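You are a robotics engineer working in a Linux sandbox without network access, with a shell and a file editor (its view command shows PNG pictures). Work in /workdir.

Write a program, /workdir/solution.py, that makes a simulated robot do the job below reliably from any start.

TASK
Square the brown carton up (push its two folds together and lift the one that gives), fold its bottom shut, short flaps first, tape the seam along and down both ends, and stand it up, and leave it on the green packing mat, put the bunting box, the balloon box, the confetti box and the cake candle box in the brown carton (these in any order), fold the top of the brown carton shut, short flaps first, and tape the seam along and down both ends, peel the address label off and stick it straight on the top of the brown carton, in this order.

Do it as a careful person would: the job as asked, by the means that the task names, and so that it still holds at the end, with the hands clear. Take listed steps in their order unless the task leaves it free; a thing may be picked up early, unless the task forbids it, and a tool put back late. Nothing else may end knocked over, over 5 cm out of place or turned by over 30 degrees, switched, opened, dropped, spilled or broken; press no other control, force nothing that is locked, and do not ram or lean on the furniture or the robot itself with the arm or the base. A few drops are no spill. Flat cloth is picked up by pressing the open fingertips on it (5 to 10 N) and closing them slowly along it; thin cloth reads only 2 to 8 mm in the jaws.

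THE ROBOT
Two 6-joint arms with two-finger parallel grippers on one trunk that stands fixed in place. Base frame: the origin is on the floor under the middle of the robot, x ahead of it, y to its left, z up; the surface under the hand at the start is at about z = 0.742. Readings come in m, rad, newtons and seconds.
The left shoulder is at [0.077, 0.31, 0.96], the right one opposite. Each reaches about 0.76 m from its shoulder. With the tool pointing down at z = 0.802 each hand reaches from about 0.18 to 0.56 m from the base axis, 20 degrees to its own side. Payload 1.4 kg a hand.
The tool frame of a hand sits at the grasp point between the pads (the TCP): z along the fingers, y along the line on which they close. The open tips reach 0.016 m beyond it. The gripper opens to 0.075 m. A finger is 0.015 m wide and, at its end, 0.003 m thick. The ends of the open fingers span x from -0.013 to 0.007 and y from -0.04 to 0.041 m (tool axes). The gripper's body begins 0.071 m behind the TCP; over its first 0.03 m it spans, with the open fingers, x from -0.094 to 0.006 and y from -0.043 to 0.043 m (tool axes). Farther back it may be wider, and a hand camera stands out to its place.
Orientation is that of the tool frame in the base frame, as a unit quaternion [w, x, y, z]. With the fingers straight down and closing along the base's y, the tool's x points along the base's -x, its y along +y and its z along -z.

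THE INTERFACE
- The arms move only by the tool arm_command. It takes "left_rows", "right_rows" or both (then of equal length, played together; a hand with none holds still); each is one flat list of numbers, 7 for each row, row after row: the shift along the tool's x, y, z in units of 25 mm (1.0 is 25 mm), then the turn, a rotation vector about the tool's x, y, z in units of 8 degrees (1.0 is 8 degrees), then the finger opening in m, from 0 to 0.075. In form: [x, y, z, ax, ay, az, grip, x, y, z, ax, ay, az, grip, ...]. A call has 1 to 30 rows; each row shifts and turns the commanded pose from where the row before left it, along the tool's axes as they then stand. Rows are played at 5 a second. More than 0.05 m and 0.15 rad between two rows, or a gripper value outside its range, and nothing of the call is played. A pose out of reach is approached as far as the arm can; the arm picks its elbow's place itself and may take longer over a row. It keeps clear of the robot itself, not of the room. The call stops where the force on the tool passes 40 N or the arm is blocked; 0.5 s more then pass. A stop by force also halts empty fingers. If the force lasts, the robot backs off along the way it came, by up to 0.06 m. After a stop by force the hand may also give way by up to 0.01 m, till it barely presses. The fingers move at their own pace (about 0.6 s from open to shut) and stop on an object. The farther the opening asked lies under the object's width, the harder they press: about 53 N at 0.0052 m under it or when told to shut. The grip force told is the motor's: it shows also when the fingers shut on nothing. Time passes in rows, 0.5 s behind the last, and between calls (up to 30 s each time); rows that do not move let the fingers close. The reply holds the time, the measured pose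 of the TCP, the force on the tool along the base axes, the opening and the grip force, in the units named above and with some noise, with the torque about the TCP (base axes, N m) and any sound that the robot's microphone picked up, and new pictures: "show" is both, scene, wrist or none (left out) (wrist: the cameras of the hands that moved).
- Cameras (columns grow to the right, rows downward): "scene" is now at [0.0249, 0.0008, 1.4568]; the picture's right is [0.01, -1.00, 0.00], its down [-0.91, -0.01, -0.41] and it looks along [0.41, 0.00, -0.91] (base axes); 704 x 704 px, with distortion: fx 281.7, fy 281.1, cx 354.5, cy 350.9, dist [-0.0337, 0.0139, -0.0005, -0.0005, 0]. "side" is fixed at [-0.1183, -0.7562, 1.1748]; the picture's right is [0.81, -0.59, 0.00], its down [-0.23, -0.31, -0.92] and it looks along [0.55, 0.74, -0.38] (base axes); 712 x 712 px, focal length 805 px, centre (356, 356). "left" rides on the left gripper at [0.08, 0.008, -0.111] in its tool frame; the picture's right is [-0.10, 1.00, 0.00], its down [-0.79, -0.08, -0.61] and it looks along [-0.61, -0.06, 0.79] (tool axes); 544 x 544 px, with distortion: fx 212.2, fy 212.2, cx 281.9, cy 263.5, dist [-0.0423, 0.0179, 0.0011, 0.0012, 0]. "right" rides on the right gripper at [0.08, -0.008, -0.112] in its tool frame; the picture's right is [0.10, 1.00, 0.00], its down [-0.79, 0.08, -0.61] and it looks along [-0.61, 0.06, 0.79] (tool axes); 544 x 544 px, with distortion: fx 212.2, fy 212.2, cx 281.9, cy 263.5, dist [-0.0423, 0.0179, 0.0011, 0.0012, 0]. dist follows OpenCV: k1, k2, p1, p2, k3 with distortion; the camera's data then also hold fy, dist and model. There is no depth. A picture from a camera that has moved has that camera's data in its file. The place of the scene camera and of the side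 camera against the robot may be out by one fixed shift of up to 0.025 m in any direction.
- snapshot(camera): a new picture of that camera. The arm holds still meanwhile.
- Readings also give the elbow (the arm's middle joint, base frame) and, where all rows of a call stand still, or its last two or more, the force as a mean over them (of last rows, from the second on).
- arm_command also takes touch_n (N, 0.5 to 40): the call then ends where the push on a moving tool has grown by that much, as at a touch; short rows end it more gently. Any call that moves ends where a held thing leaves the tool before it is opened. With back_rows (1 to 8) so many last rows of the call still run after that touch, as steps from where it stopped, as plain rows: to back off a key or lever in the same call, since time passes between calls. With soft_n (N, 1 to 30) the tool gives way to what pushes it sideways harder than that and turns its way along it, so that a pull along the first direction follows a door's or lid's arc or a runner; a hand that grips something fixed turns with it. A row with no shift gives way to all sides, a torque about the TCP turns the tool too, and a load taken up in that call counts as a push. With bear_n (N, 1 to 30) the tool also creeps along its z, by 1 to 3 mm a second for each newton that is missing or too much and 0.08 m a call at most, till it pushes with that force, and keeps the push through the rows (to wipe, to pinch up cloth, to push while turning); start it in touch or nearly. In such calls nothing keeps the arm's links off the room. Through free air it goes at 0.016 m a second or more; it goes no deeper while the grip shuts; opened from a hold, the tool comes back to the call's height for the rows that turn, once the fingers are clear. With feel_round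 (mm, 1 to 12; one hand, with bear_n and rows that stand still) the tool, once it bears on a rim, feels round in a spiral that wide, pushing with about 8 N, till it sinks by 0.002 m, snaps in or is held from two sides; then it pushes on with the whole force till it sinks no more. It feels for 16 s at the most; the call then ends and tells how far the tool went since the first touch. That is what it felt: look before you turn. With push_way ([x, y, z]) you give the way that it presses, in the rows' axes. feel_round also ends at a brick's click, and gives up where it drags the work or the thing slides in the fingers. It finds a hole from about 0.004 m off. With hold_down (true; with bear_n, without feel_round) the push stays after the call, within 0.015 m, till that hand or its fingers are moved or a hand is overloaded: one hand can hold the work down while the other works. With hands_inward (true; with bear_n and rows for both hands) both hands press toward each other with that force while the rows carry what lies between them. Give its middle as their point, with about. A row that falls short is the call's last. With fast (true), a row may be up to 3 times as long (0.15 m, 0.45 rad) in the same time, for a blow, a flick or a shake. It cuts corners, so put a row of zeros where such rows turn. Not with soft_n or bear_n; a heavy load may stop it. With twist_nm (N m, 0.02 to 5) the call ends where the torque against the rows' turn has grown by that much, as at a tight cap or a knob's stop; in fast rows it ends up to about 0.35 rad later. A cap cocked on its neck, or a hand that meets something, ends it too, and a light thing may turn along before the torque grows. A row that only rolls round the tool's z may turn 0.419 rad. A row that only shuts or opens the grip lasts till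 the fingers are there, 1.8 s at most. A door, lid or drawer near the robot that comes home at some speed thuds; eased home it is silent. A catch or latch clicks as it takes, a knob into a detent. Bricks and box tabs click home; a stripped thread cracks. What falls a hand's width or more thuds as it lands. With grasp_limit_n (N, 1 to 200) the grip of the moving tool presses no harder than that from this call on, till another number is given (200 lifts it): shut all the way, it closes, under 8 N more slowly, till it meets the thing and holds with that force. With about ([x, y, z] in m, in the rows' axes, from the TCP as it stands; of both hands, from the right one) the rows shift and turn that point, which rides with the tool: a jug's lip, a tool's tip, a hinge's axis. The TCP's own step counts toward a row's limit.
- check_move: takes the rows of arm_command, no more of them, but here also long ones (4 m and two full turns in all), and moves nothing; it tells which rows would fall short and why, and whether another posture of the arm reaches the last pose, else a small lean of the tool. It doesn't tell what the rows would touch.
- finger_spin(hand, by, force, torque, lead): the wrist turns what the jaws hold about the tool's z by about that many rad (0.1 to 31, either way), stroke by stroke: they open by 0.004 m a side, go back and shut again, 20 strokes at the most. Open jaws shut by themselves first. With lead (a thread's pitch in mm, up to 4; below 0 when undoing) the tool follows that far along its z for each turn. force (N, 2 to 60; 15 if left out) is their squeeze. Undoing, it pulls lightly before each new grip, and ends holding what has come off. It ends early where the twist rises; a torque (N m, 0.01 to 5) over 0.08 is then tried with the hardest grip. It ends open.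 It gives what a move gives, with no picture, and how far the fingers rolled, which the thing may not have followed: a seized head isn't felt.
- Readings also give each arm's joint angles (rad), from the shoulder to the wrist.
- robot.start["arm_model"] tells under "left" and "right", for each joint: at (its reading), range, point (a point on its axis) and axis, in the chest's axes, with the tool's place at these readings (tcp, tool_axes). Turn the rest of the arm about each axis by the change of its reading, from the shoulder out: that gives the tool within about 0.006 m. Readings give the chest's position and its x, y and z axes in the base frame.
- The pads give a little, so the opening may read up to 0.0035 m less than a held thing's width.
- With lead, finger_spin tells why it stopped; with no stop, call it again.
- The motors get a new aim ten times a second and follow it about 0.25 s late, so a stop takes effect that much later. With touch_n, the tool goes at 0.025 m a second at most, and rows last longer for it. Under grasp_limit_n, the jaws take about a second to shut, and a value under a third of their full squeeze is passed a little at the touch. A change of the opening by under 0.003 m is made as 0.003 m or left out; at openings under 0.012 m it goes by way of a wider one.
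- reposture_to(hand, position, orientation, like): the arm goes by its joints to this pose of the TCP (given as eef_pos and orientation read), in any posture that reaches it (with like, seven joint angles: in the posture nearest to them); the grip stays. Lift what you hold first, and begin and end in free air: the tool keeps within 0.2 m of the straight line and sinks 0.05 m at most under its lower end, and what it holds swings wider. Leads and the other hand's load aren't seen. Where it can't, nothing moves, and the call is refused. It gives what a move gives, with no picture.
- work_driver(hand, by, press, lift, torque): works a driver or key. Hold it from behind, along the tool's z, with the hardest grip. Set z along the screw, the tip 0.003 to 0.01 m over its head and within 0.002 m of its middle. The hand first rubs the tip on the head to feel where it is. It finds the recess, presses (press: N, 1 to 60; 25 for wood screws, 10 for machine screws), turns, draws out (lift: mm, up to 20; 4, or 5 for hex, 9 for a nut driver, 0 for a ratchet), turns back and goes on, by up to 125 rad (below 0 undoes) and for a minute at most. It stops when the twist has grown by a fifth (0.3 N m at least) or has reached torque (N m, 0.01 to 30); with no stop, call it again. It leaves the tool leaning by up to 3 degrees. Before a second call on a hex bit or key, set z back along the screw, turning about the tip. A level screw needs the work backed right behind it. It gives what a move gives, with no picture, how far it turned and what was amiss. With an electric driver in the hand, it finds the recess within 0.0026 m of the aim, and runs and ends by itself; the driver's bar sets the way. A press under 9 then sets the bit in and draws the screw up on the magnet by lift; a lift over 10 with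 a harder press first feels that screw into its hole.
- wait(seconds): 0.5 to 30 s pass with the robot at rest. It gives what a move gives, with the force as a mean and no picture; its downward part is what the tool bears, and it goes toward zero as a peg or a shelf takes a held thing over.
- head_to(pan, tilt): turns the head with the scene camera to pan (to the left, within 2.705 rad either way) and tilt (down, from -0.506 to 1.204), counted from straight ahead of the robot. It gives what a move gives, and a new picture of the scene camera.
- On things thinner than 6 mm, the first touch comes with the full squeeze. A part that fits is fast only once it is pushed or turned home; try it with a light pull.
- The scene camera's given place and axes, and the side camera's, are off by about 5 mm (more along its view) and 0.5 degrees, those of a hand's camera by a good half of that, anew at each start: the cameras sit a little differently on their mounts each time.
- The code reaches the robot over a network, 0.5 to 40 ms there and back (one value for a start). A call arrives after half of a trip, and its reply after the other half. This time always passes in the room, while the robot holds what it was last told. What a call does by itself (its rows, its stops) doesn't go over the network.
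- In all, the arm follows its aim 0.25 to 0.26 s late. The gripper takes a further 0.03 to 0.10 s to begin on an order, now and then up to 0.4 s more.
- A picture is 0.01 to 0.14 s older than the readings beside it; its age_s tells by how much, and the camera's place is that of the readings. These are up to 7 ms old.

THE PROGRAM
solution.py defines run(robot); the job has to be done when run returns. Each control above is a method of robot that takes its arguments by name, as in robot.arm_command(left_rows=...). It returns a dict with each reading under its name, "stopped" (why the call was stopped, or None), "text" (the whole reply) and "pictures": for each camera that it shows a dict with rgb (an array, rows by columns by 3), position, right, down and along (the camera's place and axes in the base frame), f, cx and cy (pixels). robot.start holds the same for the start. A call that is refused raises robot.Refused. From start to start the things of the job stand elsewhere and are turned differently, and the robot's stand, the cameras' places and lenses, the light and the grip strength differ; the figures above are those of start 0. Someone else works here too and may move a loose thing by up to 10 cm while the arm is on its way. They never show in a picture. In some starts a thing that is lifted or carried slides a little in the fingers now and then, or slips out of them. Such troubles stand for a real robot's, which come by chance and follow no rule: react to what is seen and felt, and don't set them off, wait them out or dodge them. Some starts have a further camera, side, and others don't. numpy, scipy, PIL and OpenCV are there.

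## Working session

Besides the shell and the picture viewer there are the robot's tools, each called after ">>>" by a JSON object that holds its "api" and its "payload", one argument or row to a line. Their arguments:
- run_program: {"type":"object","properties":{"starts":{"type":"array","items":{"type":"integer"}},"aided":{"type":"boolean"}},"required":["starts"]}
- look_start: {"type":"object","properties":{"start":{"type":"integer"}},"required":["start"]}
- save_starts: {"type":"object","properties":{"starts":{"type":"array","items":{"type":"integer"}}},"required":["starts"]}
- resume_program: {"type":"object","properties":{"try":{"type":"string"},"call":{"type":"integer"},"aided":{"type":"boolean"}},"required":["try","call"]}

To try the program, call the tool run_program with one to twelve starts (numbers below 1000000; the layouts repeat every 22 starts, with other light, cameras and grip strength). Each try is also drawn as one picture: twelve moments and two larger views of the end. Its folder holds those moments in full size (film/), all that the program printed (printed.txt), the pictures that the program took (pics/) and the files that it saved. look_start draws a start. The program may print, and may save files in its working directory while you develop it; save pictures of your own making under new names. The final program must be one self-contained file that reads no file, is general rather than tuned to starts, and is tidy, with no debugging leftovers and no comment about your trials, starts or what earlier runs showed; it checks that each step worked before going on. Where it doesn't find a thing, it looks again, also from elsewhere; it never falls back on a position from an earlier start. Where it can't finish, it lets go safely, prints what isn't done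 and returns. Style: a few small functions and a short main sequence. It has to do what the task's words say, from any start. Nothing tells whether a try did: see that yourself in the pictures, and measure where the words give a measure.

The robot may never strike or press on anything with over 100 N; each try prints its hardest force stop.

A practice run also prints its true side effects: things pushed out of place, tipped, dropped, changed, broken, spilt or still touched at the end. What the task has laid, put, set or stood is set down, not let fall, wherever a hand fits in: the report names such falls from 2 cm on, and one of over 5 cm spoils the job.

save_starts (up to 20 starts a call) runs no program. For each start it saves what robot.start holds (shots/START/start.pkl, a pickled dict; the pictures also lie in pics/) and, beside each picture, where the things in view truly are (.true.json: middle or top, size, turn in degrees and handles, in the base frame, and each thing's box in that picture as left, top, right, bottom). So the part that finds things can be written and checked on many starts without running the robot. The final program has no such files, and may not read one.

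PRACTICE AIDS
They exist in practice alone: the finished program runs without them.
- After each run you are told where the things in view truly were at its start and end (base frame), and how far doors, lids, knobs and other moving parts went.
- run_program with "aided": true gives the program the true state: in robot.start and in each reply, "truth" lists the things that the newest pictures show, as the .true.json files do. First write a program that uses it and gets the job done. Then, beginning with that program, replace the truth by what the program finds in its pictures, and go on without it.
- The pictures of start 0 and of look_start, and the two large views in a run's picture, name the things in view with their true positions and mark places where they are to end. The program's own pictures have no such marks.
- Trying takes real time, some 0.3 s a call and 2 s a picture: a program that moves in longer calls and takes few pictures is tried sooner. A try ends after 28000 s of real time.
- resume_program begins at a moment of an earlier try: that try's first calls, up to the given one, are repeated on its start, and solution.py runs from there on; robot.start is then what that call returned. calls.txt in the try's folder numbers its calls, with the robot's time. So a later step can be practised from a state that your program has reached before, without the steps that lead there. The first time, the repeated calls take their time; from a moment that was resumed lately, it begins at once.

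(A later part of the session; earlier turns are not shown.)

>>> {"api": "run_program", "payload": {
  "starts": [30,31,32,33,34,35,36,37,38,39,45,65],
  "aided": true
}}

```text
start 30: the program ran to its end; ended at 1468 s after 698 calls; force stops 0; side effects: none; picture: runs/099_start30/film.png
truly, at the start (base frame, m): brown carton middle [0.535, 0.115, 0.744], turned -100.0 degrees; green packing mat top [0.535, 0.05, 0.742], turned -90.0 degrees; bunting box middle [0.458, 0.423, 0.755], turned -176.0 degrees; brown carton inside top [0.491, 0.122, 0.82], turned -100.0 degrees; balloon box middle [0.443, -0.24, 0.758], turned 26.0 degrees; confetti box middle [0.45, -0.38, 0.757], turned -59.0 degrees; cake candle box middle [0.439, 0.291, 0.752], turned -171.0 degrees; address label middle [0.675, 0.383, 0.816], turned -88.0 degrees; brown carton left bottom flap middle [0.456, 0.159, 0.75], turned to 0.0 degrees (shut 90.0, open 0.0); brown carton front bottom flap middle [0.447, 0.13, 0.744], turned to 0.0 degrees (shut 90.0, open 0.0); brown carton left wall middle [0.54, 0.145, 0.75], turned to 2.0 degrees (shut 90.0, open 0.0); brown carton back bottom flap middle [0.422, -0.018, 0.753], turned to 0.0 degrees (shut 90.0, open 0.0); brown carton right bottom flap middle [0.42, -0.048, 0.746], turned to -0.0 degrees (shut 90.0, open 0.0); brown carton back wall middle [0.509, -0.033, 0.753], turned to 178.0 degrees (shut 90.0, open 0.0); brown carton left top flap middle [0.623, 0.13, 0.75], turned to 0.0 degrees (shut 90.0, open 0.0); brown carton front top flap middle [0.622, 0.1, 0.744], turned to 0.0 degrees (shut 90.0, open 0.0)
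truly, at the end (base frame, m): brown carton middle [0.559, -0.022, 0.794], turned -76.0 degrees; green packing mat top [0.535, 0.05, 0.742], turned -90.0 degrees; bunting box middle [0.473, -0.097, 0.764], turned 16.0 degrees; address label middle [0.457, -0.055, 0.847], turned -166.0 degrees
truly, parts that move: brown carton left bottom flap turns from 90 (shut) to 0 (open) degrees: 0 at the start, 0 to 129.3 on the way, 89.7 at the end; brown carton front bottom flap turns from 90 (shut) to 0 (open) degrees: 0 at the start, -1.5 to 90.3 on the way, 90 at the end; brown carton left wall turns from 90 (shut) to 0 (open) degrees: 2 at the start, 2 to 87.9 on the way, 87.4 at the end; brown carton back bottom flap turns from 90 (shut) to 0 (open) degrees: 0 at the start, -69.1 to 90.3 on the way, 90 at the end; brown carton right bottom flap turns from 90 (shut) to 0 (open) degrees: -0 at the start, -0 to 124.9 on the way, 89.8 at the end; brown carton back wall turns from 90 (shut) to 0 (open) degrees: 178 at the start, 45 to 178 on the way, 92.6 at the end; brown carton left top flap turns from 90 (shut) to 0 (open) degrees: 0 at the start, -0.1 to 128.5 on the way, 90 at the end; brown carton front top flap turns from 90 (shut) to 0 (open) degrees: 0 at the start, -37.8 to 90.3 on the way, 90.2 at the end
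DONE

start 31: the program ran to its end; ended at 1277 s after 605 calls; force stops 0; side effects: none; picture: runs/099_start31/film.png
truly, at the start (base frame, m): brown carton middle [0.505, -0.025, 0.744], turned -100.0 degrees; green packing mat top [0.535, -0.05, 0.742], turned -90.0 degrees; bunting box middle [0.541, 0.251, 0.755], turned 103.0 degrees; brown carton inside top [0.461, -0.017, 0.82], turned -100.0 degrees; balloon box middle [0.417, -0.338, 0.758], turned 93.0 degrees; confetti box middle [0.39, -0.473, 0.757], turned 26.0 degrees; cake candle box middle [0.4, 0.273, 0.751], turned 84.0 degrees; address label middle [0.675, 0.291, 0.816], turned -63.0 degrees; brown carton back bottom flap middle [0.39, -0.156, 0.753], turned to 0.0 degrees (shut 90.0, open 0.0); brown carton front bottom flap middle [0.417, -0.009, 0.744], turned to 0.0 degrees (shut 90.0, open 0.0); brown carton back wall middle [0.478, -0.172, 0.753], turned to 178.0 degrees (shut 90.0, open 0.0); brown carton left bottom flap middle [0.427, 0.02, 0.75], turned to 0.0 degrees (shut 90.0, open 0.0); brown carton left wall middle [0.51, 0.005, 0.75], turned to 2.0 degrees (shut 90.0, open 0.0); brown carton back top flap middle [0.565, -0.188, 0.753], turned to 0.0 degrees (shut 90.0, open 0.0); brown carton front top flap middle [0.592, -0.041, 0.744], turned to 0.0 degrees (shut 90.0, open 0.0); brown carton left top flap middle [0.594, -0.01, 0.75], turned to 0.0 degrees (shut 90.0, open 0.0)
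truly, at the end (base frame, m): brown carton middle [0.566, -0.034, 0.794], turned -76.0 degrees; bunting box middle [0.479, -0.105, 0.764], turned -164.0 degrees; address label middle [0.465, -0.063, 0.847], turned -168.0 degrees
truly, parts that move: brown carton back bottom flap turns from 90 (shut) to 0 (open) degrees: 0 at the start, -68.3 to 90.3 on the way, 90 at the end; brown carton front bottom flap turns from 90 (shut) to 0 (open) degrees: 0 at the start, -1.5 to 90.3 on the way, 90 at the end; brown carton back wall turns from 90 (shut) to 0 (open) degrees: 178 at the start, 45 to 178 on the way, 92.6 at the end; brown carton left bottom flap turns from 90 (shut) to 0 (open) degrees: 0 at the start, 0 to 132 on the way, 89.7 at the end; brown carton left wall turns from 90 (shut) to 0 (open) degrees: 2 at the start, 2 to 89.3 on the way, 87.4 at the end; brown carton back top flap turns from 90 (shut) to 0 (open) degrees: 0 at the start, -32.3 to 90.3 on the way, 90.3 at the end; brown carton front top flap turns from 90 (shut) to 0 (open) degrees: 0 at the start, -40.5 to 90.3 on the way, 90.2 at the end; brown carton left top flap turns from 90 (shut) to 0 (open) degrees: 0 at the start, -1.5 to 131.9 on the way, 90 at the end
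DONE

start 32: the program ran to its end; ended at 1323 s after 643 calls; force stops 0; side effects: none; picture: runs/099_start32/film.png
truly, at the start (base frame, m): brown carton middle [0.518, 0.038, 0.744], turned -82.0 degrees; green packing mat top [0.535, -0.05, 0.742], turned -90.0 degrees; bunting box middle [0.46, 0.352, 0.755], turned 47.0 degrees; brown carton inside top [0.474, 0.032, 0.82], turned -82.0 degrees; balloon box middle [0.463, -0.307, 0.758], turned 100.0 degrees; confetti box middle [0.439, -0.454, 0.757], turned -80.0 degrees; cake candle box middle [0.507, 0.235, 0.751], turned -103.0 degrees; address label middle [0.737, 0.248, 0.816], turned -54.0 degrees; brown carton back bottom flap middle [0.452, -0.123, 0.753], turned to 0.0 degrees (shut 90.0, open 0.0); brown carton front bottom flap middle [0.43, 0.025, 0.744], turned to 0.0 degrees (shut 90.0, open 0.0); brown carton left bottom flap middle [0.429, 0.056, 0.75], turned to 0.0 degrees (shut 90.0, open 0.0); brown carton back wall middle [0.54, -0.11, 0.753], turned to 178.0 degrees (shut 90.0, open 0.0); brown carton left wall middle [0.513, 0.068, 0.75], turned to 2.0 degrees (shut 90.0, open 0.0); brown carton back top flap middle [0.628, -0.097, 0.753], turned to 0.0 degrees (shut 90.0, open 0.0); brown carton front top flap middle [0.606, 0.051, 0.744], turned to 0.0 degrees (shut 90.0, open 0.0); brown carton left top flap middle [0.597, 0.081, 0.75], turned to 0.0 degrees (shut 90.0, open 0.0)
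truly, at the end (base frame, m): brown carton middle [0.563, -0.029, 0.794], turned -76.0 degrees; bunting box middle [0.476, -0.103, 0.764], turned 17.0 degrees; balloon box middle [0.514, 0.012, 0.767], turned -165.0 degrees; confetti box middle [0.448, -0.003, 0.767], turned 13.0 degrees; address label middle [0.456, -0.06, 0.847], turned -165.0 degrees
truly, parts that move: brown carton back bottom flap turns from 90 (shut) to 0 (open) degrees: 0 at the start, -66.7 to 90.3 on the way, 90 at the end; brown carton front bottom flap turns from 90 (shut) to 0 (open) degrees: 0 at the start, -1.5 to 90.4 on the way, 90 at the end; brown carton left bottom flap turns from 90 (shut) to 0 (open) degrees: 0 at the start, 0 to 132.7 on the way, 89.7 at the end; brown carton back wall turns from 90 (shut) to 0 (open) degrees: 178 at the start, 45 to 178 on the way, 92.6 at the end; brown carton left wall turns from 90 (shut) to 0 (open) degrees: 2 at the start, 2 to 88 on the way, 87.4 at the end; brown carton back top flap turns from 90 (shut) to 0 (open) degrees: 0 at the start, -32.1 to 90.4 on the way, 90.3 at the end; brown carton front top flap turns from 90 (shut) to 0 (open) degrees: 0 at the start, -38.4 to 90.3 on the way, 90.2 at the end; brown carton left top flap turns from 90 (shut) to 0 (open) degrees: 0 at the start, -0.1 to 133.1 on the way, 90 at the end
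DONE

start 33: the program ran to its end; ended at 1425 s after 690 calls; force stops 0; side effects: none; picture: runs/099_start33/film.png
truly, at the start (base frame, m): brown carton middle [0.481, 0.112, 0.744], turned -99.0 degrees; green packing mat top [0.535, 0.05, 0.742], turned -90.0 degrees; bunting box middle [0.558, 0.518, 0.755], turned -88.0 degrees; brown carton inside top [0.437, 0.119, 0.82], turned -99.0 degrees; balloon box middle [0.423, -0.209, 0.759], turned 173.0 degrees; confetti box middle [0.411, -0.391, 0.757], turned -158.0 degrees; cake candle box middle [0.513, 0.377, 0.751], turned 56.0 degrees; address label middle [0.673, 0.378, 0.816], turned -122.0 degrees; brown carton back bottom flap middle [0.371, -0.023, 0.753], turned to 0.0 degrees (shut 90.0, open 0.0); brown carton right bottom flap middle [0.37, -0.053, 0.746], turned to -0.0 degrees (shut 90.0, open 0.0); brown carton back wall middle [0.459, -0.036, 0.753], turned to 178.0 degrees (shut 90.0, open 0.0); brown carton front bottom flap middle [0.393, 0.126, 0.744], turned to 0.0 degrees (shut 90.0, open 0.0); brown carton left bottom flap middle [0.402, 0.155, 0.75], turned to 0.0 degrees (shut 90.0, open 0.0); brown carton back top flap middle [0.547, -0.049, 0.753], turned to 0.0 degrees (shut 90.0, open 0.0); brown carton left wall middle [0.486, 0.142, 0.75], turned to 2.0 degrees (shut 90.0, open 0.0); brown carton front top flap middle [0.569, 0.099, 0.744], turned to 0.0 degrees (shut 90.0, open 0.0)
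truly, at the end (base frame, m): brown carton middle [0.562, -0.024, 0.794], turned -75.0 degrees; green packing mat top [0.535, 0.05, 0.742], turned -90.0 degrees; bunting box middle [0.474, -0.091, 0.764], turned -166.0 degrees; address label middle [0.456, -0.056, 0.847], turned -163.0 degrees
truly, parts that move: brown carton back bottom flap turns from 90 (shut) to 0 (open) degrees: 0 at the start, -68.9 to 90.3 on the way, 90.2 at the end; brown carton right bottom flap turns from 90 (shut) to 0 (open) degrees: -0 at the start, -0 to 125.2 on the way, 89.9 at the end; brown carton back wall turns from 90 (shut) to 0 (open) degrees: 178 at the start, 45 to 178 on the way, 92.6 at the end; brown carton front bottom flap turns from 90 (shut) to 0 (open) degrees: 0 at the start, -1.5 to 90.3 on the way, 90 at the end; brown carton left bottom flap turns from 90 (shut) to 0 (open) degrees: 0 at the start, 0 to 132.8 on the way, 89.9 at the end; brown carton back top flap turns from 90 (shut) to 0 (open) degrees: 0 at the start, -32 to 90.3 on the way, 90.2 at the end; brown carton left wall turns from 90 (shut) to 0 (open) degrees: 2 at the start, 2 to 87.8 on the way, 87.4 at the end; brown carton front top flap turns from 90 (shut) to 0 (open) degrees: 0 at the start, -37.9 to 90.3 on the way, 90.2 at the end
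DONE

start 34: the program ran to its end; ended at 271 s after 165 calls; force stops 0; side effects: none; picture: runs/099_start34/film.png
truly, at the start (base frame, m): brown carton middle [0.529, 0.132, 0.744], turned -104.0 degrees; green packing mat top [0.485, 0.1, 0.742], turned -90.0 degrees; bunting box middle [0.491, 0.475, 0.755], turned 9.0 degrees; brown carton inside top [0.485, 0.143, 0.82], turned -104.0 degrees; balloon box middle [0.378, -0.156, 0.758], turned -94.0 degrees; confetti box middle [0.353, -0.267, 0.757], turned 5.0 degrees; cake candle box middle [0.363, 0.473, 0.751], turned -39.0 degrees; address label middle [0.596, 0.434, 0.816], turned -94.0 degrees; brown carton back bottom flap middle [0.406, 0.008, 0.753], turned to 0.0 degrees (shut 90.0, open 0.0); brown carton right bottom flap middle [0.403, -0.022, 0.746], turned to -0.0 degrees (shut 90.0, open 0.0); brown carton back wall middle [0.492, -0.013, 0.753], turned to 178.0 degrees (shut 90.0, open 0.0); brown carton front bottom flap middle [0.442, 0.154, 0.744], turned to 0.0 degrees (shut 90.0, open 0.0); brown carton left bottom flap middle [0.453, 0.182, 0.75], turned to 0.0 degrees (shut 90.0, open 0.0); brown carton back top flap middle [0.579, -0.034, 0.753], turned to 0.0 degrees (shut 90.0, open 0.0); brown carton left wall middle [0.536, 0.162, 0.75], turned to 2.0 degrees (shut 90.0, open 0.0); brown carton front top flap middle [0.615, 0.111, 0.744], turned to 0.0 degrees (shut 90.0, open 0.0)
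truly, at the end (base frame, m): brown carton middle [0.529, 0.132, 0.744], turned -104.0 degrees; green packing mat top [0.485, 0.1, 0.742], turned -90.0 degrees; bunting box middle [0.558, 0.58, 0.755], turned 0.0 degrees; brown carton inside top [0.485, 0.143, 0.82], turned -104.0 degrees; balloon box middle [0.378, -0.156, 0.758], turned -94.0 degrees; confetti box middle [0.353, -0.267, 0.757], turned 5.0 degrees; cake candle box middle [0.363, 0.473, 0.751], turned -39.0 degrees; address label middle [0.596, 0.434, 0.816], turned -94.0 degrees
truly, parts that move: brown carton back bottom flap turns from 90 (shut) to 0 (open) degrees: 0 at the start, 0 to 0 on the way, 0 at the end; brown carton right bottom flap turns from 90 (shut) to 0 (open) degrees: -0 at the start, -0 to -0 on the way, -0 at the end; brown carton back wall turns from 90 (shut) to 0 (open) degrees: 178 at the start, 178 to 178 on the way, 178 at the end; brown carton front bottom flap turns from 90 (shut) to 0 (open) degrees: 0 at the start, 0 to 0 on the way, 0 at the end; brown carton left bottom flap turns from 90 (shut) to 0 (open) degrees: 0 at the start, 0 to 0 on the way, 0 at the end; brown carton back top flap turns from 90 (shut) to 0 (open) degrees: 0 at the start, 0 to 0 on the way, 0 at the end; brown carton left wall turns from 90 (shut) to 0 (open) degrees: 2 at the start, 2 to 2 on the way, 2 at the end; brown carton front top flap turns from 90 (shut) to 0 (open) degrees: 0 at the start, 0 to 0 on the way, 0 at the end
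EXC

start 35: the program ran to its end; ended at 1785 s after 827 calls; force stops 0; side effects: none; picture: runs/099_start35/film.png
truly, at the start (base frame, m): brown carton middle [0.51, 0.074, 0.744], turned -54.0 degrees; green packing mat top [0.485, 0.1, 0.742], turned -90.0 degrees; bunting box middle [0.336, 0.378, 0.755], turned -166.0 degrees; brown carton inside top [0.474, 0.048, 0.82], turned -54.0 degrees; balloon box middle [0.379, -0.191, 0.758], turned -129.0 degrees; confetti box middle [0.376, -0.373, 0.757], turned -128.0 degrees; cake candle box middle [0.437, 0.372, 0.751], turned 138.0 degrees; address label middle [0.551, 0.414, 0.816], turned -91.0 degrees; brown carton left bottom flap middle [0.423, 0.049, 0.75], turned to 0.0 degrees (shut 90.0, open 0.0); brown carton front bottom flap middle [0.438, 0.022, 0.744], turned to 0.0 degrees (shut 90.0, open 0.0); brown carton back bottom flap middle [0.525, -0.1, 0.753], turned to 0.0 degrees (shut 90.0, open 0.0); brown carton left wall middle [0.492, 0.098, 0.75], turned to 2.0 degrees (shut 90.0, open 0.0); brown carton back wall middle [0.597, -0.048, 0.753], turned to 178.0 degrees (shut 90.0, open 0.0); brown carton left top flap middle [0.561, 0.148, 0.75], turned to 0.0 degrees (shut 90.0, open 0.0); label feeder middle [0.577, 0.413, 0.777], turned -91.0 degrees; brown carton front top flap middle [0.582, 0.125, 0.744], turned to 0.0 degrees (shut 90.0, open 0.0)
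truly, at the end (base frame, m): brown carton middle [0.55, 0.015, 0.794], turned -77.0 degrees; green packing mat top [0.485, 0.1, 0.742], turned -90.0 degrees; bunting box middle [0.463, -0.054, 0.764], turned -165.0 degrees; address label middle [0.449, -0.016, 0.847], turned -167.0 degrees; label feeder middle [0.577, 0.413, 0.777], turned -91.0 degrees
truly, parts that move: brown carton left bottom flap turns from 90 (shut) to 0 (open) degrees: 0 at the start, 0 to 133.6 on the way, 89.8 at the end; brown carton front bottom flap turns from 90 (shut) to 0 (open) degrees: 0 at the start, -1.5 to 90.3 on the way, 90 at the end; brown carton back bottom flap turns from 90 (shut) to 0 (open) degrees: 0 at the start, -67 to 90.3 on the way, 90.2 at the end; brown carton left wall turns from 90 (shut) to 0 (open) degrees: 2 at the start, 2 to 88.1 on the way, 87.4 at the end; brown carton back wall turns from 90 (shut) to 0 (open) degrees: 178 at the start, 45 to 178 on the way, 92.6 at the end; brown carton left top flap turns from 90 (shut) to 0 (open) degrees: 0 at the start, -0.2 to 130.3 on the way, 90 at the end; brown carton front top flap turns from 90 (shut) to 0 (open) degrees: 0 at the start, -37.9 to 90.3 on the way, 90.2 at the end; brown carton back top flap turns from 90 (shut) to 0 (open) degrees: 0 at the start, -32.6 to 90.3 on the way, 90.3 at the end
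DONE

start 36: the program ran to its end; ended at 1416 s after 651 calls; force stops 0; side effects: none; picture: runs/099_start36/film.png
truly, at the start (base frame, m): brown carton middle [0.466, 0.066, 0.744], turned -99.0 degrees; green packing mat top [0.485, 0.05, 0.742], turned -90.0 degrees; bunting box middle [0.396, 0.405, 0.755], turned -124.0 degrees; brown carton inside top [0.422, 0.073, 0.82], turned -99.0 degrees; balloon box middle [0.387, -0.247, 0.758], turned 121.0 degrees; confetti box middle [0.386, -0.353, 0.757], turned -24.0 degrees; cake candle box middle [0.562, 0.428, 0.751], turned -167.0 degrees; address label middle [0.704, 0.33, 0.816], turned -119.0 degrees; brown carton back bottom flap middle [0.354, -0.067, 0.753], turned to 0.0 degrees (shut 90.0, open 0.0); brown carton right bottom flap middle [0.353, -0.098, 0.746], turned to -0.0 degrees (shut 90.0, open 0.0); brown carton front bottom flap middle [0.378, 0.08, 0.744], turned to 0.0 degrees (shut 90.0, open 0.0); brown carton back wall middle [0.442, -0.082, 0.753], turned to 178.0 degrees (shut 90.0, open 0.0); brown carton left bottom flap middle [0.387, 0.11, 0.75], turned to 0.0 degrees (shut 90.0, open 0.0); brown carton left wall middle [0.471, 0.096, 0.75], turned to 2.0 degrees (shut 90.0, open 0.0); brown carton back top flap middle [0.529, -0.096, 0.753], turned to 0.0 degrees (shut 90.0, open 0.0); brown carton front top flap middle [0.553, 0.052, 0.744], turned to 0.0 degrees (shut 90.0, open 0.0)
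truly, at the end (base frame, m): brown carton middle [0.535, -0.024, 0.794], turned -75.0 degrees; green packing mat top [0.485, 0.05, 0.742], turned -90.0 degrees; bunting box middle [0.451, -0.095, 0.764], turned -164.0 degrees; balloon box middle [0.488, 0.013, 0.767], turned -165.0 degrees; confetti box middle [0.421, 0.004, 0.767], turned 15.0 degrees; address label middle [0.436, -0.062, 0.847], turned -164.0 degrees
truly, parts that move: brown carton back bottom flap turns from 90 (shut) to 0 (open) degrees: 0 at the start, -70 to 90.3 on the way, 90 at the end; brown carton right bottom flap turns from 90 (shut) to 0 (open) degrees: -0 at the start, -0 to 124.5 on the way, 89.7 at the end; brown carton front bottom flap turns from 90 (shut) to 0 (open) degrees: 0 at the start, -1.5 to 90.3 on the way, 90 at the end; brown carton back wall turns from 90 (shut) to 0 (open) degrees: 178 at the start, 45 to 178 on the way, 92.6 at the end; brown carton left bottom flap turns from 90 (shut) to 0 (open) degrees: 0 at the start, 0 to 130.1 on the way, 89.7 at the end; brown carton left wall turns from 90 (shut) to 0 (open) degrees: 2 at the start, 2 to 88.3 on the way, 87.4 at the end; brown carton back top flap turns from 90 (shut) to 0 (open) degrees: 0 at the start, -32.3 to 90.3 on the way, 90.3 at the end; brown carton front top flap turns from 90 (shut) to 0 (open) degrees: 0 at the start, -40.3 to 90.3 on the way, 90.2 at the end
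DONE

start 37: the program ran to its end; ended at 1377 s after 642 calls; force stops 0; side effects: none; picture: runs/099_start37/film.png
truly, at the start (base frame, m): brown carton middle [0.512, 0.117, 0.744], turned -122.0 degrees; green packing mat top [0.485, 0.05, 0.742], turned -90.0 degrees; bunting box middle [0.383, 0.353, 0.755], turned -53.0 degrees; brown carton inside top [0.474, 0.141, 0.82], turned -122.0 degrees; balloon box middle [0.394, -0.223, 0.758], turned -117.0 degrees; confetti box middle [0.405, -0.345, 0.757], turned 170.0 degrees; cake candle box middle [0.509, 0.333, 0.751], turned -150.0 degrees; address label middle [0.698, 0.319, 0.816], turned -67.0 degrees; brown carton left bottom flap middle [0.456, 0.188, 0.75], turned to 0.0 degrees (shut 90.0, open 0.0); brown carton right bottom flap middle [0.344, 0.01, 0.746], turned to -0.0 degrees (shut 90.0, open 0.0); brown carton front bottom flap middle [0.437, 0.164, 0.744], turned to 0.0 degrees (shut 90.0, open 0.0); brown carton back bottom flap middle [0.357, 0.038, 0.753], turned to 0.0 degrees (shut 90.0, open 0.0); brown carton back wall middle [0.432, -0.01, 0.753], turned to 178.0 degrees (shut 90.0, open 0.0); brown carton left wall middle [0.528, 0.143, 0.75], turned to 2.0 degrees (shut 90.0, open 0.0); brown carton back top flap middle [0.507, -0.057, 0.753], turned to 0.0 degrees (shut 90.0, open 0.0); brown carton left top flap middle [0.6, 0.097, 0.75], turned to 0.0 degrees (shut 90.0, open 0.0)
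truly, at the end (base frame, m): brown carton middle [0.532, -0.025, 0.794], turned -75.0 degrees; green packing mat top [0.485, 0.05, 0.742], turned -90.0 degrees; bunting box middle [0.444, -0.101, 0.764], turned -165.0 degrees; address label middle [0.426, -0.059, 0.847], turned -163.0 degrees
truly, parts that move: brown carton left bottom flap turns from 90 (shut) to 0 (open) degrees: 0 at the start, 0 to 133 on the way, 89.7 at the end; brown carton right bottom flap turns from 90 (shut) to 0 (open) degrees: -0 at the start, -0 to 125.3 on the way, 89.7 at the end; brown carton front bottom flap turns from 90 (shut) to 0 (open) degrees: 0 at the start, -1.9 to 90.3 on the way, 90 at the end; brown carton back bottom flap turns from 90 (shut) to 0 (open) degrees: 0 at the start, -67.3 to 90.3 on the way, 90 at the end; brown carton back wall turns from 90 (shut) to 0 (open) degrees: 178 at the start, 45 to 178 on the way, 92.2 at the end; brown carton left wall turns from 90 (shut) to 0 (open) degrees: 2 at the start, 2 to 135 on the way, 87.8 at the end; brown carton back top flap turns from 90 (shut) to 0 (open) degrees: 0 at the start, -32.5 to 90.3 on the way, 90.2 at the end; brown carton left top flap turns from 90 (shut) to 0 (open) degrees: 0 at the start, -0.1 to 131 on the way, 89.9 at the end
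DONE

start 38: the program ran to its end; ended at 36 s after 23 calls; force stops 0; side effects: none; picture: runs/099_start38/film.png
truly, at the start (base frame, m): brown carton middle [0.479, -0.101, 0.744], turned -97.0 degrees; green packing mat top [0.485, -0.1, 0.742], turned -90.0 degrees; bunting box middle [0.418, 0.316, 0.755], turned 7.0 degrees; brown carton inside top [0.435, -0.095, 0.82], turned -97.0 degrees; balloon box middle [0.412, -0.391, 0.758], turned -73.0 degrees; confetti box middle [0.437, -0.481, 0.757], turned 177.0 degrees; cake candle box middle [0.473, 0.133, 0.753], turned 28.0 degrees; address label middle [0.664, 0.203, 0.816], turned -88.0 degrees; brown carton back bottom flap middle [0.373, -0.239, 0.753], turned to 0.0 degrees (shut 90.0, open 0.0); brown carton right bottom flap middle [0.373, -0.269, 0.746], turned to -0.0 degrees (shut 90.0, open 0.0); brown carton back wall middle [0.461, -0.25, 0.753], turned to 178.0 degrees (shut 90.0, open 0.0); brown carton front bottom flap middle [0.391, -0.09, 0.744], turned to 0.0 degrees (shut 90.0, open 0.0); brown carton left bottom flap middle [0.399, -0.06, 0.75], turned to 0.0 degrees (shut 90.0, open 0.0); brown carton left wall middle [0.483, -0.071, 0.75], turned to 2.0 degrees (shut 90.0, open 0.0); brown carton back top flap middle [0.549, -0.261, 0.753], turned to 0.0 degrees (shut 90.0, open 0.0); brown carton front top flap middle [0.567, -0.112, 0.744], turned to 0.0 degrees (shut 90.0, open 0.0)
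truly, at the end (base frame, m): brown carton middle [0.479, -0.101, 0.744], turned -97.0 degrees; green packing mat top [0.485, -0.1, 0.742], turned -90.0 degrees; bunting box middle [0.418, 0.316, 0.755], turned 7.0 degrees; brown carton inside top [0.435, -0.095, 0.82], turned -97.0 degrees; balloon box middle [0.412, -0.391, 0.758], turned -73.0 degrees; confetti box middle [0.437, -0.481, 0.757], turned 177.0 degrees; cake candle box middle [0.473, 0.133, 0.753], turned 28.0 degrees; address label middle [0.664, 0.203, 0.816], turned -88.0 degrees; brown carton back bottom flap middle [0.373, -0.239, 0.753], turned to 0.0 degrees (shut 90.0, open 0.0); brown carton right bottom flap middle [0.373, -0.269, 0.746], turned to -0.0 degrees (shut 90.0, open 0.0); brown carton back wall middle [0.461, -0.25, 0.753], turned to 178.0 degrees (shut 90.0, open 0.0); brown carton right wall middle [0.457, -0.28, 0.746], turned to 2.0 degrees (shut 90.0, open 0.0); brown carton back top flap middle [0.549, -0.261, 0.753], turned to 0.0 degrees (shut 90.0, open 0.0); brown carton right top flap middle [0.541, -0.29, 0.746], turned to -0.0 degrees (shut 90.0, open 0.0); brown carton front bottom flap middle [0.391, -0.09, 0.744], turned to 0.0 degrees (shut 90.0, open 0.0); brown carton left bottom flap middle [0.399, -0.06, 0.75], turned to 0.0 degrees (shut 90.0, open 0.0)
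truly, parts that move: brown carton back bottom flap turns from 90 (shut) to 0 (open) degrees: 0 at the start, 0 to 0 on the way, 0 at the end; brown carton right bottom flap turns from 90 (shut) to 0 (open) degrees: -0 at the start, -0 to -0 on the way, -0 at the end; brown carton back wall turns from 90 (shut) to 0 (open) degrees: 178 at the start, 178 to 178 on the way, 178 at the end; brown carton front bottom flap turns from 90 (shut) to 0 (open) degrees: 0 at the start, 0 to 0 on the way, 0 at the end; brown carton left bottom flap turns from 90 (shut) to 0 (open) degrees: 0 at the start, 0 to 0 on the way, 0 at the end; brown carton left wall turns from 90 (shut) to 0 (open) degrees: 2 at the start, 2 to 2 on the way, 2 at the end; brown carton back top flap turns from 90 (shut) to 0 (open) degrees: 0 at the start, 0 to 0 on the way, 0 at the end; brown carton front top flap turns from 90 (shut) to 0 (open) degrees: 0 at the start, 0 to 0 on the way, 0 at the end
EXC

start 39: the program ran to its end; ended at 244 s after 148 calls; force stops 0; side effects: none; picture: runs/099_start39/film.png
truly, at the start (base frame, m): brown carton middle [0.546, 0.187, 0.744], turned -90.0 degrees; green packing mat top [0.485, 0.1, 0.742], turned -90.0 degrees; bunting box middle [0.423, 0.453, 0.755], turned 89.0 degrees; brown carton inside top [0.501, 0.187, 0.82], turned -90.0 degrees; balloon box middle [0.364, -0.168, 0.758], turned -145.0 degrees; confetti box middle [0.395, -0.278, 0.757], turned 14.0 degrees; cake candle box middle [0.375, 0.36, 0.751], turned -85.0 degrees; address label middle [0.605, 0.421, 0.816], turned -100.0 degrees; brown carton back bottom flap middle [0.458, 0.036, 0.753], turned to 0.0 degrees (shut 90.0, open 0.0); brown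 carton right bottom flap middle [0.462, 0.006, 0.746], turned to -0.0 degrees (shut 90.0, open 0.0); brown carton left bottom flap middle [0.46, 0.216, 0.75], turned to 0.0 degrees (shut 90.0, open 0.0); brown carton front bottom flap middle [0.457, 0.186, 0.744], turned to 0.0 degrees (shut 90.0, open 0.0); brown carton back wall middle [0.547, 0.037, 0.753], turned to 178.0 degrees (shut 90.0, open 0.0); brown carton left wall middle [0.545, 0.217, 0.75], turned to 2.0 degrees (shut 90.0, open 0.0); brown carton left top flap middle [0.63, 0.218, 0.75], turned to 0.0 degrees (shut 90.0, open 0.0); brown carton back top flap middle [0.635, 0.038, 0.753], turned to 0.0 degrees (shut 90.0, open 0.0)
truly, at the end (base frame, m): brown carton middle [0.546, 0.187, 0.744], turned -90.0 degrees; green packing mat top [0.485, 0.1, 0.742], turned -90.0 degrees; bunting box middle [0.425, 0.45, 0.755], turned 89.0 degrees; brown carton inside top [0.501, 0.187, 0.82], turned -90.0 degrees; balloon box middle [0.364, -0.168, 0.758], turned -145.0 degrees; confetti box middle [0.395, -0.278, 0.757], turned 14.0 degrees; cake candle box middle [0.436, 0.39, 0.751], turned -85.0 degrees; address label middle [0.605, 0.421, 0.816], turned -100.0 degrees
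truly, parts that move: brown carton back bottom flap turns from 90 (shut) to 0 (open) degrees: 0 at the start, 0 to 0 on the way, 0 at the end; brown carton right bottom flap turns from 90 (shut) to 0 (open) degrees: -0 at the start, -0 to -0 on the way, -0 at the end; brown carton left bottom flap turns from 90 (shut) to 0 (open) degrees: 0 at the start, 0 to 0 on the way, 0 at the end; brown carton front bottom flap turns from 90 (shut) to 0 (open) degrees: 0 at the start, 0 to 0 on the way, 0 at the end; brown carton back wall turns from 90 (shut) to 0 (open) degrees: 178 at the start, 178 to 178 on the way, 178 at the end; brown carton left wall turns from 90 (shut) to 0 (open) degrees: 2 at the start, 2 to 2 on the way, 2 at the end; brown carton left top flap turns from 90 (shut) to 0 (open) degrees: 0 at the start, 0 to 0 on the way, 0 at the end; brown carton back top flap turns from 90 (shut) to 0 (open) degrees: 0 at the start, 0 to 0 on the way, 0 at the end
EXC

start 45: the program ran to its end; ended at 1649 s after 783 calls; force stops 0; side effects: none; picture: runs/099_start45/film.png
truly, at the start (base frame, m): brown carton middle [0.467, 0.039, 0.744], turned -58.0 degrees; green packing mat top [0.485, 0.0, 0.742], turned -90.0 degrees; bunting box middle [0.349, 0.441, 0.755], turned -11.0 degrees; brown carton inside top [0.429, 0.015, 0.82], turned -58.0 degrees; balloon box middle [0.385, -0.303, 0.758], turned 75.0 degrees; confetti box middle [0.4, -0.411, 0.757], turned 112.0 degrees; cake candle box middle [0.435, 0.296, 0.751], turned -22.0 degrees; address label middle [0.622, 0.313, 0.816], turned -90.0 degrees; brown carton front bottom flap middle [0.392, -0.008, 0.744], turned to 0.0 degrees (shut 90.0, open 0.0); brown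 carton left bottom flap middle [0.379, 0.019, 0.75], turned to 0.0 degrees (shut 90.0, open 0.0); brown carton back bottom flap middle [0.471, -0.136, 0.753], turned to 0.0 degrees (shut 90.0, open 0.0); brown carton right bottom flap middle [0.49, -0.159, 0.746], turned to -0.0 degrees (shut 90.0, open 0.0); brown carton left wall middle [0.451, 0.064, 0.75], turned to 2.0 degrees (shut 90.0, open 0.0); brown carton back wall middle [0.546, -0.089, 0.753], turned to 178.0 degrees (shut 90.0, open 0.0); brown carton right wall middle [0.562, -0.114, 0.746], turned to 2.0 degrees (shut 90.0, open 0.0); brown carton left top flap middle [0.523, 0.109, 0.75], turned to 0.0 degrees (shut 90.0, open 0.0)
truly, at the end (base frame, m): bunting box middle [0.451, -0.103, 0.764], turned -164.0 degrees; address label middle [0.431, -0.062, 0.847], turned -166.0 degrees
truly, parts that move: brown carton front bottom flap turns from 90 (shut) to 0 (open) degrees: 0 at the start, -1.6 to 90.3 on the way, 90 at the end; brown carton left bottom flap turns from 90 (shut) to 0 (open) degrees: 0 at the start, 0 to 132.3 on the way, 89.9 at the end; brown carton back bottom flap turns from 90 (shut) to 0 (open) degrees: 0 at the start, -65.6 to 90.3 on the way, 90 at the end; brown carton right bottom flap turns from 90 (shut) to 0 (open) degrees: -0 at the start, -0 to 125.7 on the way, 89.7 at the end; brown carton left wall turns from 90 (shut) to 0 (open) degrees: 2 at the start, 2 to 135 on the way, 87.4 at the end; brown carton back wall turns from 90 (shut) to 0 (open) degrees: 178 at the start, 45 to 178 on the way, 92.6 at the end; brown carton right wall turns from 90 (shut) to 0 (open) degrees: 2 at the start, 2 to 135 on the way, 87.4 at the end; brown carton left top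 flap turns from 90 (shut) to 0 (open) degrees: 0 at the start, -0.2 to 130 on the way, 90 at the end
DONE

start 65: the program ran to its end; ended at 143 s after 68 calls; force stops 0; side effects: none; picture: runs/099_start65/film.png
truly, at the start (base frame, m): brown carton middle [0.435, 0.126, 0.744], turned -69.0 degrees; green packing mat top [0.485, 0.05, 0.742], turned -90.0 degrees; bunting box middle [0.424, 0.372, 0.755], turned -150.0 degrees; brown carton inside top [0.393, 0.11, 0.82], turned -69.0 degrees; balloon box middle [0.39, -0.248, 0.758], turned 7.0 degrees; confetti box middle [0.38, -0.388, 0.757], turned 83.0 degrees; cake candle box middle [0.528, 0.408, 0.751], turned -172.0 degrees; address label middle [0.631, 0.358, 0.816], turned -123.0 degrees; red tape gun middle [0.6, -0.285, 0.769], turned 20.0 degrees; brown carton right bottom flap middle [0.422, -0.072, 0.746], turned to -0.0 degrees (shut 90.0, open 0.0); brown carton back bottom flap middle [0.407, -0.046, 0.753], turned to 0.0 degrees (shut 90.0, open 0.0)
truly, at the end (base frame, m): brown carton middle [0.435, 0.126, 0.744], turned -69.0 degrees; green packing mat top [0.485, 0.05, 0.742], turned -90.0 degrees; bunting box middle [0.424, 0.372, 0.755], turned -150.0 degrees; brown carton inside top [0.393, 0.11, 0.82], turned -69.0 degrees; balloon box middle [0.39, -0.248, 0.758], turned 7.0 degrees; confetti box middle [0.38, -0.388, 0.757], turned 83.0 degrees; cake candle box middle [0.547, 0.359, 0.751], turned -166.0 degrees; address label middle [0.631, 0.358, 0.816], turned -123.0 degrees
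truly, parts that move: brown carton right bottom flap turns from 90 (shut) to 0 (open) degrees: -0 at the start, -0 to -0 on the way, -0 at the end; brown carton back bottom flap turns from 90 (shut) to 0 (open) degrees: 0 at the start, 0 to 0 on the way, 0 at the end; brown carton left wall turns from 90 (shut) to 0 (open) degrees: 2 at the start, 2 to 2 on the way, 2 at the end; brown carton left top flap turns from 90 (shut) to 0 (open) degrees: 0 at the start, 0 to 0 on the way, 0 at the end; brown carton left bottom flap turns from 90 (shut) to 0 (open) degrees: 0 at the start, 0 to 0 on the way, 0 at the end; brown carton front top flap turns from 90 (shut) to 0 (open) degrees: 0 at the start, 0 to 0 on the way, 0 at the end; brown carton front bottom flap turns from 90 (shut) to 0 (open) degrees: 0 at the start, 0 to 0 on the way, 0 at the end; brown carton back wall turns from 90 (shut) to 0 (open) degrees: 178 at the start, 178 to 178 on the way, 178 at the end
EXC
```

```bash
cd /workdir; cat dg.sh; ./dg.sh runs/099_start* 2>&1 | cut -c1-260 | head -150
```

```text
#!/bin/bash
# digest of logs
for d in "$@"; do echo "== $d"; grep -E '^>|!!|Failed|Error|gun:|strip|   label|stop:' $d/log.txt | cut -c1-170 | awk '/^>/{printf "%s ", $2; next} {print ""; print}' | grep -v '^$'; echo; done
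== runs/099_start30
set_aside set_aside set_aside raise_flap shift fold_walls shift fold_walls move_gun upend fold_right fold_left tuck fold_long tape 
   gun: aim 3 read 4 true centre 4 handle 4 roller~4 f -0
   gun: aim 3 read 4 true centre 5 handle 6 roller~4 f 7
   gun: aim 3 read 2 true centre 4 handle 5 roller~2 f 6
!! trouble a move fell short ['<lambda>', 'close', 'seal', 'g', 'tape', 'hold_down', 'move', 'move', 'play', 'play']
!! trouble the gun doesn't show ['<lambda>', 'close', 'make_room', 'thing']
set_aside fold_long tape 
   gun: aim 10 read 11 true centre 12 handle 12 roller~13 f 0
   gun: aim 10 read 9 true centre 15 handle 16 roller~13 f 5
   gun: aim 10 read 9 true centre 14 handle 16 roller~12 f 6
   strip True [{'rip'}, {'rip'}, {'rip'}, {'rip'}, {'rip'}] set() last z -57
lay_over upend spread stow stow stow stow slide fold_right fold_left tuck fold_long tape 
   gun: aim 3 read 2 true centre 4 handle 5 roller~4 f 0
   gun: aim 3 read 4 true centre 7 handle 10 roller~5 f 6
   gun: aim 3 read 4 true centre 7 handle 9 roller~4 f 6
   strip True [{'rip'}, {'rip'}, {'rip'}, {'rip'}, set()] {'snap', 'rip'} last z -58
   label share 0.00
   label share 1.00
put_label 
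   label 0.020 [30. 25.] [ 0.059 -0.998 -0.   ]  | 
   label share 1.00
move_gun 

== runs/099_start31
set_aside set_aside raise_flap shift fold_walls shift fold_walls move_gun upend fold_right fold_left slide tuck fold_long tape 
   gun: aim 3 read 3 true centre 4 handle 4 roller~3 f 0
   gun: aim 3 read 3 true centre 8 handle 9 roller~7 f 7
   gun: aim 3 read 4 true centre 9 handle 11 roller~6 f 7
   strip True [{'rip'}, {'rip'}, {'rip'}, {'rip'}, set()] {'rip'} last z -56
lay_over upend spread slide stow stow stow stow slide fold_right fold_left tuck fold_long tape 
   gun: aim 3 read 4 true centre 6 handle 6 roller~5 f -0
   gun: aim 3 read 3 true centre 7 handle 9 roller~6 f 7
   gun: aim 3 read 4 true centre 7 handle 8 roller~4 f 7
   strip True [{'rip'}, {'rip'}, {'rip'}, {'rip'}, set()] {'rip', 'snap'} last z -56
   label share 0.00
   label share 1.00
put_label 
   label 0.020 [30. 16.] [-0.477  0.879  0.   ]  | J6@9 0.019
   label share 0.99
move_gun 

== runs/099_start32
set_aside set_aside set_aside raise_flap shift fold_walls shift fold_walls move_gun upend fold_right fold_left slide tuck fold_long tape 
   gun: aim 3 read 4 true centre 2 handle 2 roller~0 f -0
   gun: aim 3 read 3 true centre 2 handle 4 roller~1 f 6
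   gun: aim 3 read 3 true centre 6 handle 8 roller~2 f 6
   strip True [{'rip'}, {'rip'}, {'rip'}, {'rip'}, set()] {'rip'} last z -57
lay_over upend spread stow slide stow stow stow slide fold_right fold_left tuck fold_long tape 
   gun: aim 3 read 6 true centre 8 handle 7 roller~9 f -0
   gun: aim 3 read 3 true centre 7 handle 8 roller~7 f 6
   gun: aim 3 read 2 true centre 7 handle 9 roller~5 f 6
   strip True [{'rip'}, {'rip'}, {'rip'}, {'rip'}, set()] {'snap', 'rip'} last z -58
   label share 0.00
   label share 1.00
put_label 
   label 0.018 [15. 25.] [ 0.568 -0.823 -0.   ] J6@0 0.019 | 
   label share 0.99
move_gun 

== runs/099_start33
set_aside raise_flap shift fold_walls shift fold_walls move_gun upend fold_right fold_left tuck fold_long tape 
   gun: aim 3 read 2 true centre -1 handle 0 roller~-2 f -0
   gun: aim 3 read 4 true centre 5 handle 8 roller~2 f 6
   gun: aim 3 read 3 true centre 9 handle 13 roller~5 f 6
!! trouble a move fell short ['<lambda>', 'close', 'seal', 'g', 'tape', 'hold_down', 'move', 'move', 'play', 'play']
!! trouble the gun doesn't show ['<lambda>', 'close', 'make_room', 'thing']
set_aside 
   [285] stop: stopped in row 3 (right hand): the held thing left the tool; the commanded pose is now the measured one
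!! trouble a move was stopped ['<lambda>', 'close', 'make_room', 'g', 'set_aside', 'take_box', 'move', 'move', 'play', 'play']
set_aside fold_long tape 
   gun: aim 10 read 10 true centre 8 handle 10 roller~6 f -0
   gun: aim 10 read 9 true centre 10 handle 12 roller~6 f 7
   gun: aim 10 read 12 true centre 16 handle 18 roller~12 f 5
   strip True [{'rip'}, {'rip'}, {'rip'}, {'rip'}, {'rip'}] {'rip'} last z -57
lay_over upend spread stow stow stow stow slide fold_right fold_left tuck fold_long tape 
   gun: aim 3 read 2 true centre 2 handle 2 roller~1 f 0
   gun: aim 3 read 2 true centre 5 handle 7 roller~2 f 6
   gun: aim 3 read 4 true centre 9 handle 12 roller~6 f 8
   strip True [{'rip'}, {'rip'}, {'rip'}, {'rip'}, set()] {'rip', 'snap'} last z -59
   label share 0.00
   label share 1.00
put_label 
   label 0.020 [30. 25.] [-0.558 -0.83  -0.   ]  | 
   label share 1.00
move_gun 

== runs/099_start34
set_aside set_aside 
!! trouble the bunting box has moved ['make_room', 'g', 'set_aside', 'take_box', 'reach_for']
set_aside 
!! trouble the bunting box isn't in the fingers ['make_room', 'g', 'set_aside', 'take_box', 'check_grip']
set_aside 
!! trouble the bunting box isn't in the fingers ['make_room', 'g', 'set_aside', 'take_box', 'check_grip']
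set_aside 
!! trouble the bunting box isn't in the fingers ['make_room', 'g', 'set_aside', 'take_box', 'check_grip']
set_aside 
!! trouble the bunting box isn't in the fingers ['make_room', 'g', 'set_aside', 'take_box', 'check_grip']
set_aside 
!! trouble the bunting box isn't in the fingers ['make_room', 'g', 'set_aside', 'take_box', 'check_grip']
set_aside 
!! trouble the bunting box isn't in the fingers ['make_room', 'g', 'set_aside', 'take_box', 'check_grip']
set_aside 
!! trouble the bunting box isn't in the fingers ['make_room', 'g', 'set_aside', 'take_box', 'check_grip']
set_aside 
!! trouble the bunting box isn't in the fingers ['make_room', 'g', 'set_aside', 'take_box', 'check_grip']
set_aside 
!! trouble the bunting box isn't in the fingers ['make_room', 'g', 'set_aside', 'take_box', 'check_grip']
set_aside 
!! trouble the bunting box isn't in the fingers ['make_room', 'g', 'set_aside', 'take_box', 'check_grip']
    raise Failed("too many tries")
<run_path>.Failed: too many tries

== runs/099_start35
set_aside set_aside set_aside 
   [65] stop: stopped in row 3 (right hand): the held thing left the tool; the commanded pose is now the measured one
!! trouble a move was stopped ['make_room', 'g', 'set_aside', 'take_box', 'move', 'move', 'play', 'play']
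set_aside raise_flap shift fold_walls shift fold_walls shift fold_walls move_gun upend fold_right fold_left tuck fold_long tape 
   gun: aim 3 read 2 true centre 3 handle 4 roller~3 f 2
   gun: aim 3 read 2 true centre 3 handle 5 roller~1 f 7
   gun: aim 3 read 3 true centre 8 handle 10 roller~5 f 7
!! trouble a move fell short ['<lambda>', 'close', 'seal', 'g', 'tape', 'stretch', 'move', 'move', 'play', 'play']
!! trouble the gun doesn't show ['<lambda>', 'close', 'make_room', 'thing']
fold_long tape 
   gun: aim 10 read 10 true centre 10 handle 10 roller~10 f -0
   gun: aim 10 read 9 true centre 11 handle 12 roller~9 f 6
   gun: aim 10 read 9 true centre 14 handle 17 roller~10 f 6
   strip True [{'rip'}, {'rip'}, {'rip'}, {'rip'}, {'rip'}] {'rip'} last z -57
lay_over upend spread stow slide stow stow stow 
   [529] stop: stopped in row 1 (right hand): the held thing left the tool; the commanded pose is now the measured one
!! trouble a move was stopped ['fill', 'g', 'stow', 'travel', 'play', 'play']
slide stow slide fold_right fold_left tuck fold_long tape 
   gun: aim 3 read 3 true centre 3 handle 2 roller~3 f 1
   gun: aim 3 read 3 true centre 2 handle 1 roller~2 f 9
   gun: aim 3 read 2 true centre 7 handle 9 roller~4 f 7
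   strip False [{'rip'}, {'rip'}, {'rip'}, {'rip'}, {'rip'}] set() last z 5
fold_long tape 
   gun: aim 10 read 9 true centre 8 handle 9 roller~7 f 1
   gun: aim 10 read 8 true centre 9 handle 10 roller~7 f 7
   gun: aim 10 read 9 true centre 13 handle 15 roller~10 f 5
   strip True [{'rip'}, {'rip'}, {'rip'}, {'rip'}, set()] {'rip', 'snap'} last z -59
   label share 0.00
   label share 1.00
put_label 
   label 0.020 [30. 25.] [-0.017 -1.     0.   ]  | 
   label share 1.00
move_gun 

== runs/099_start36
set_aside set_aside set_aside 
```

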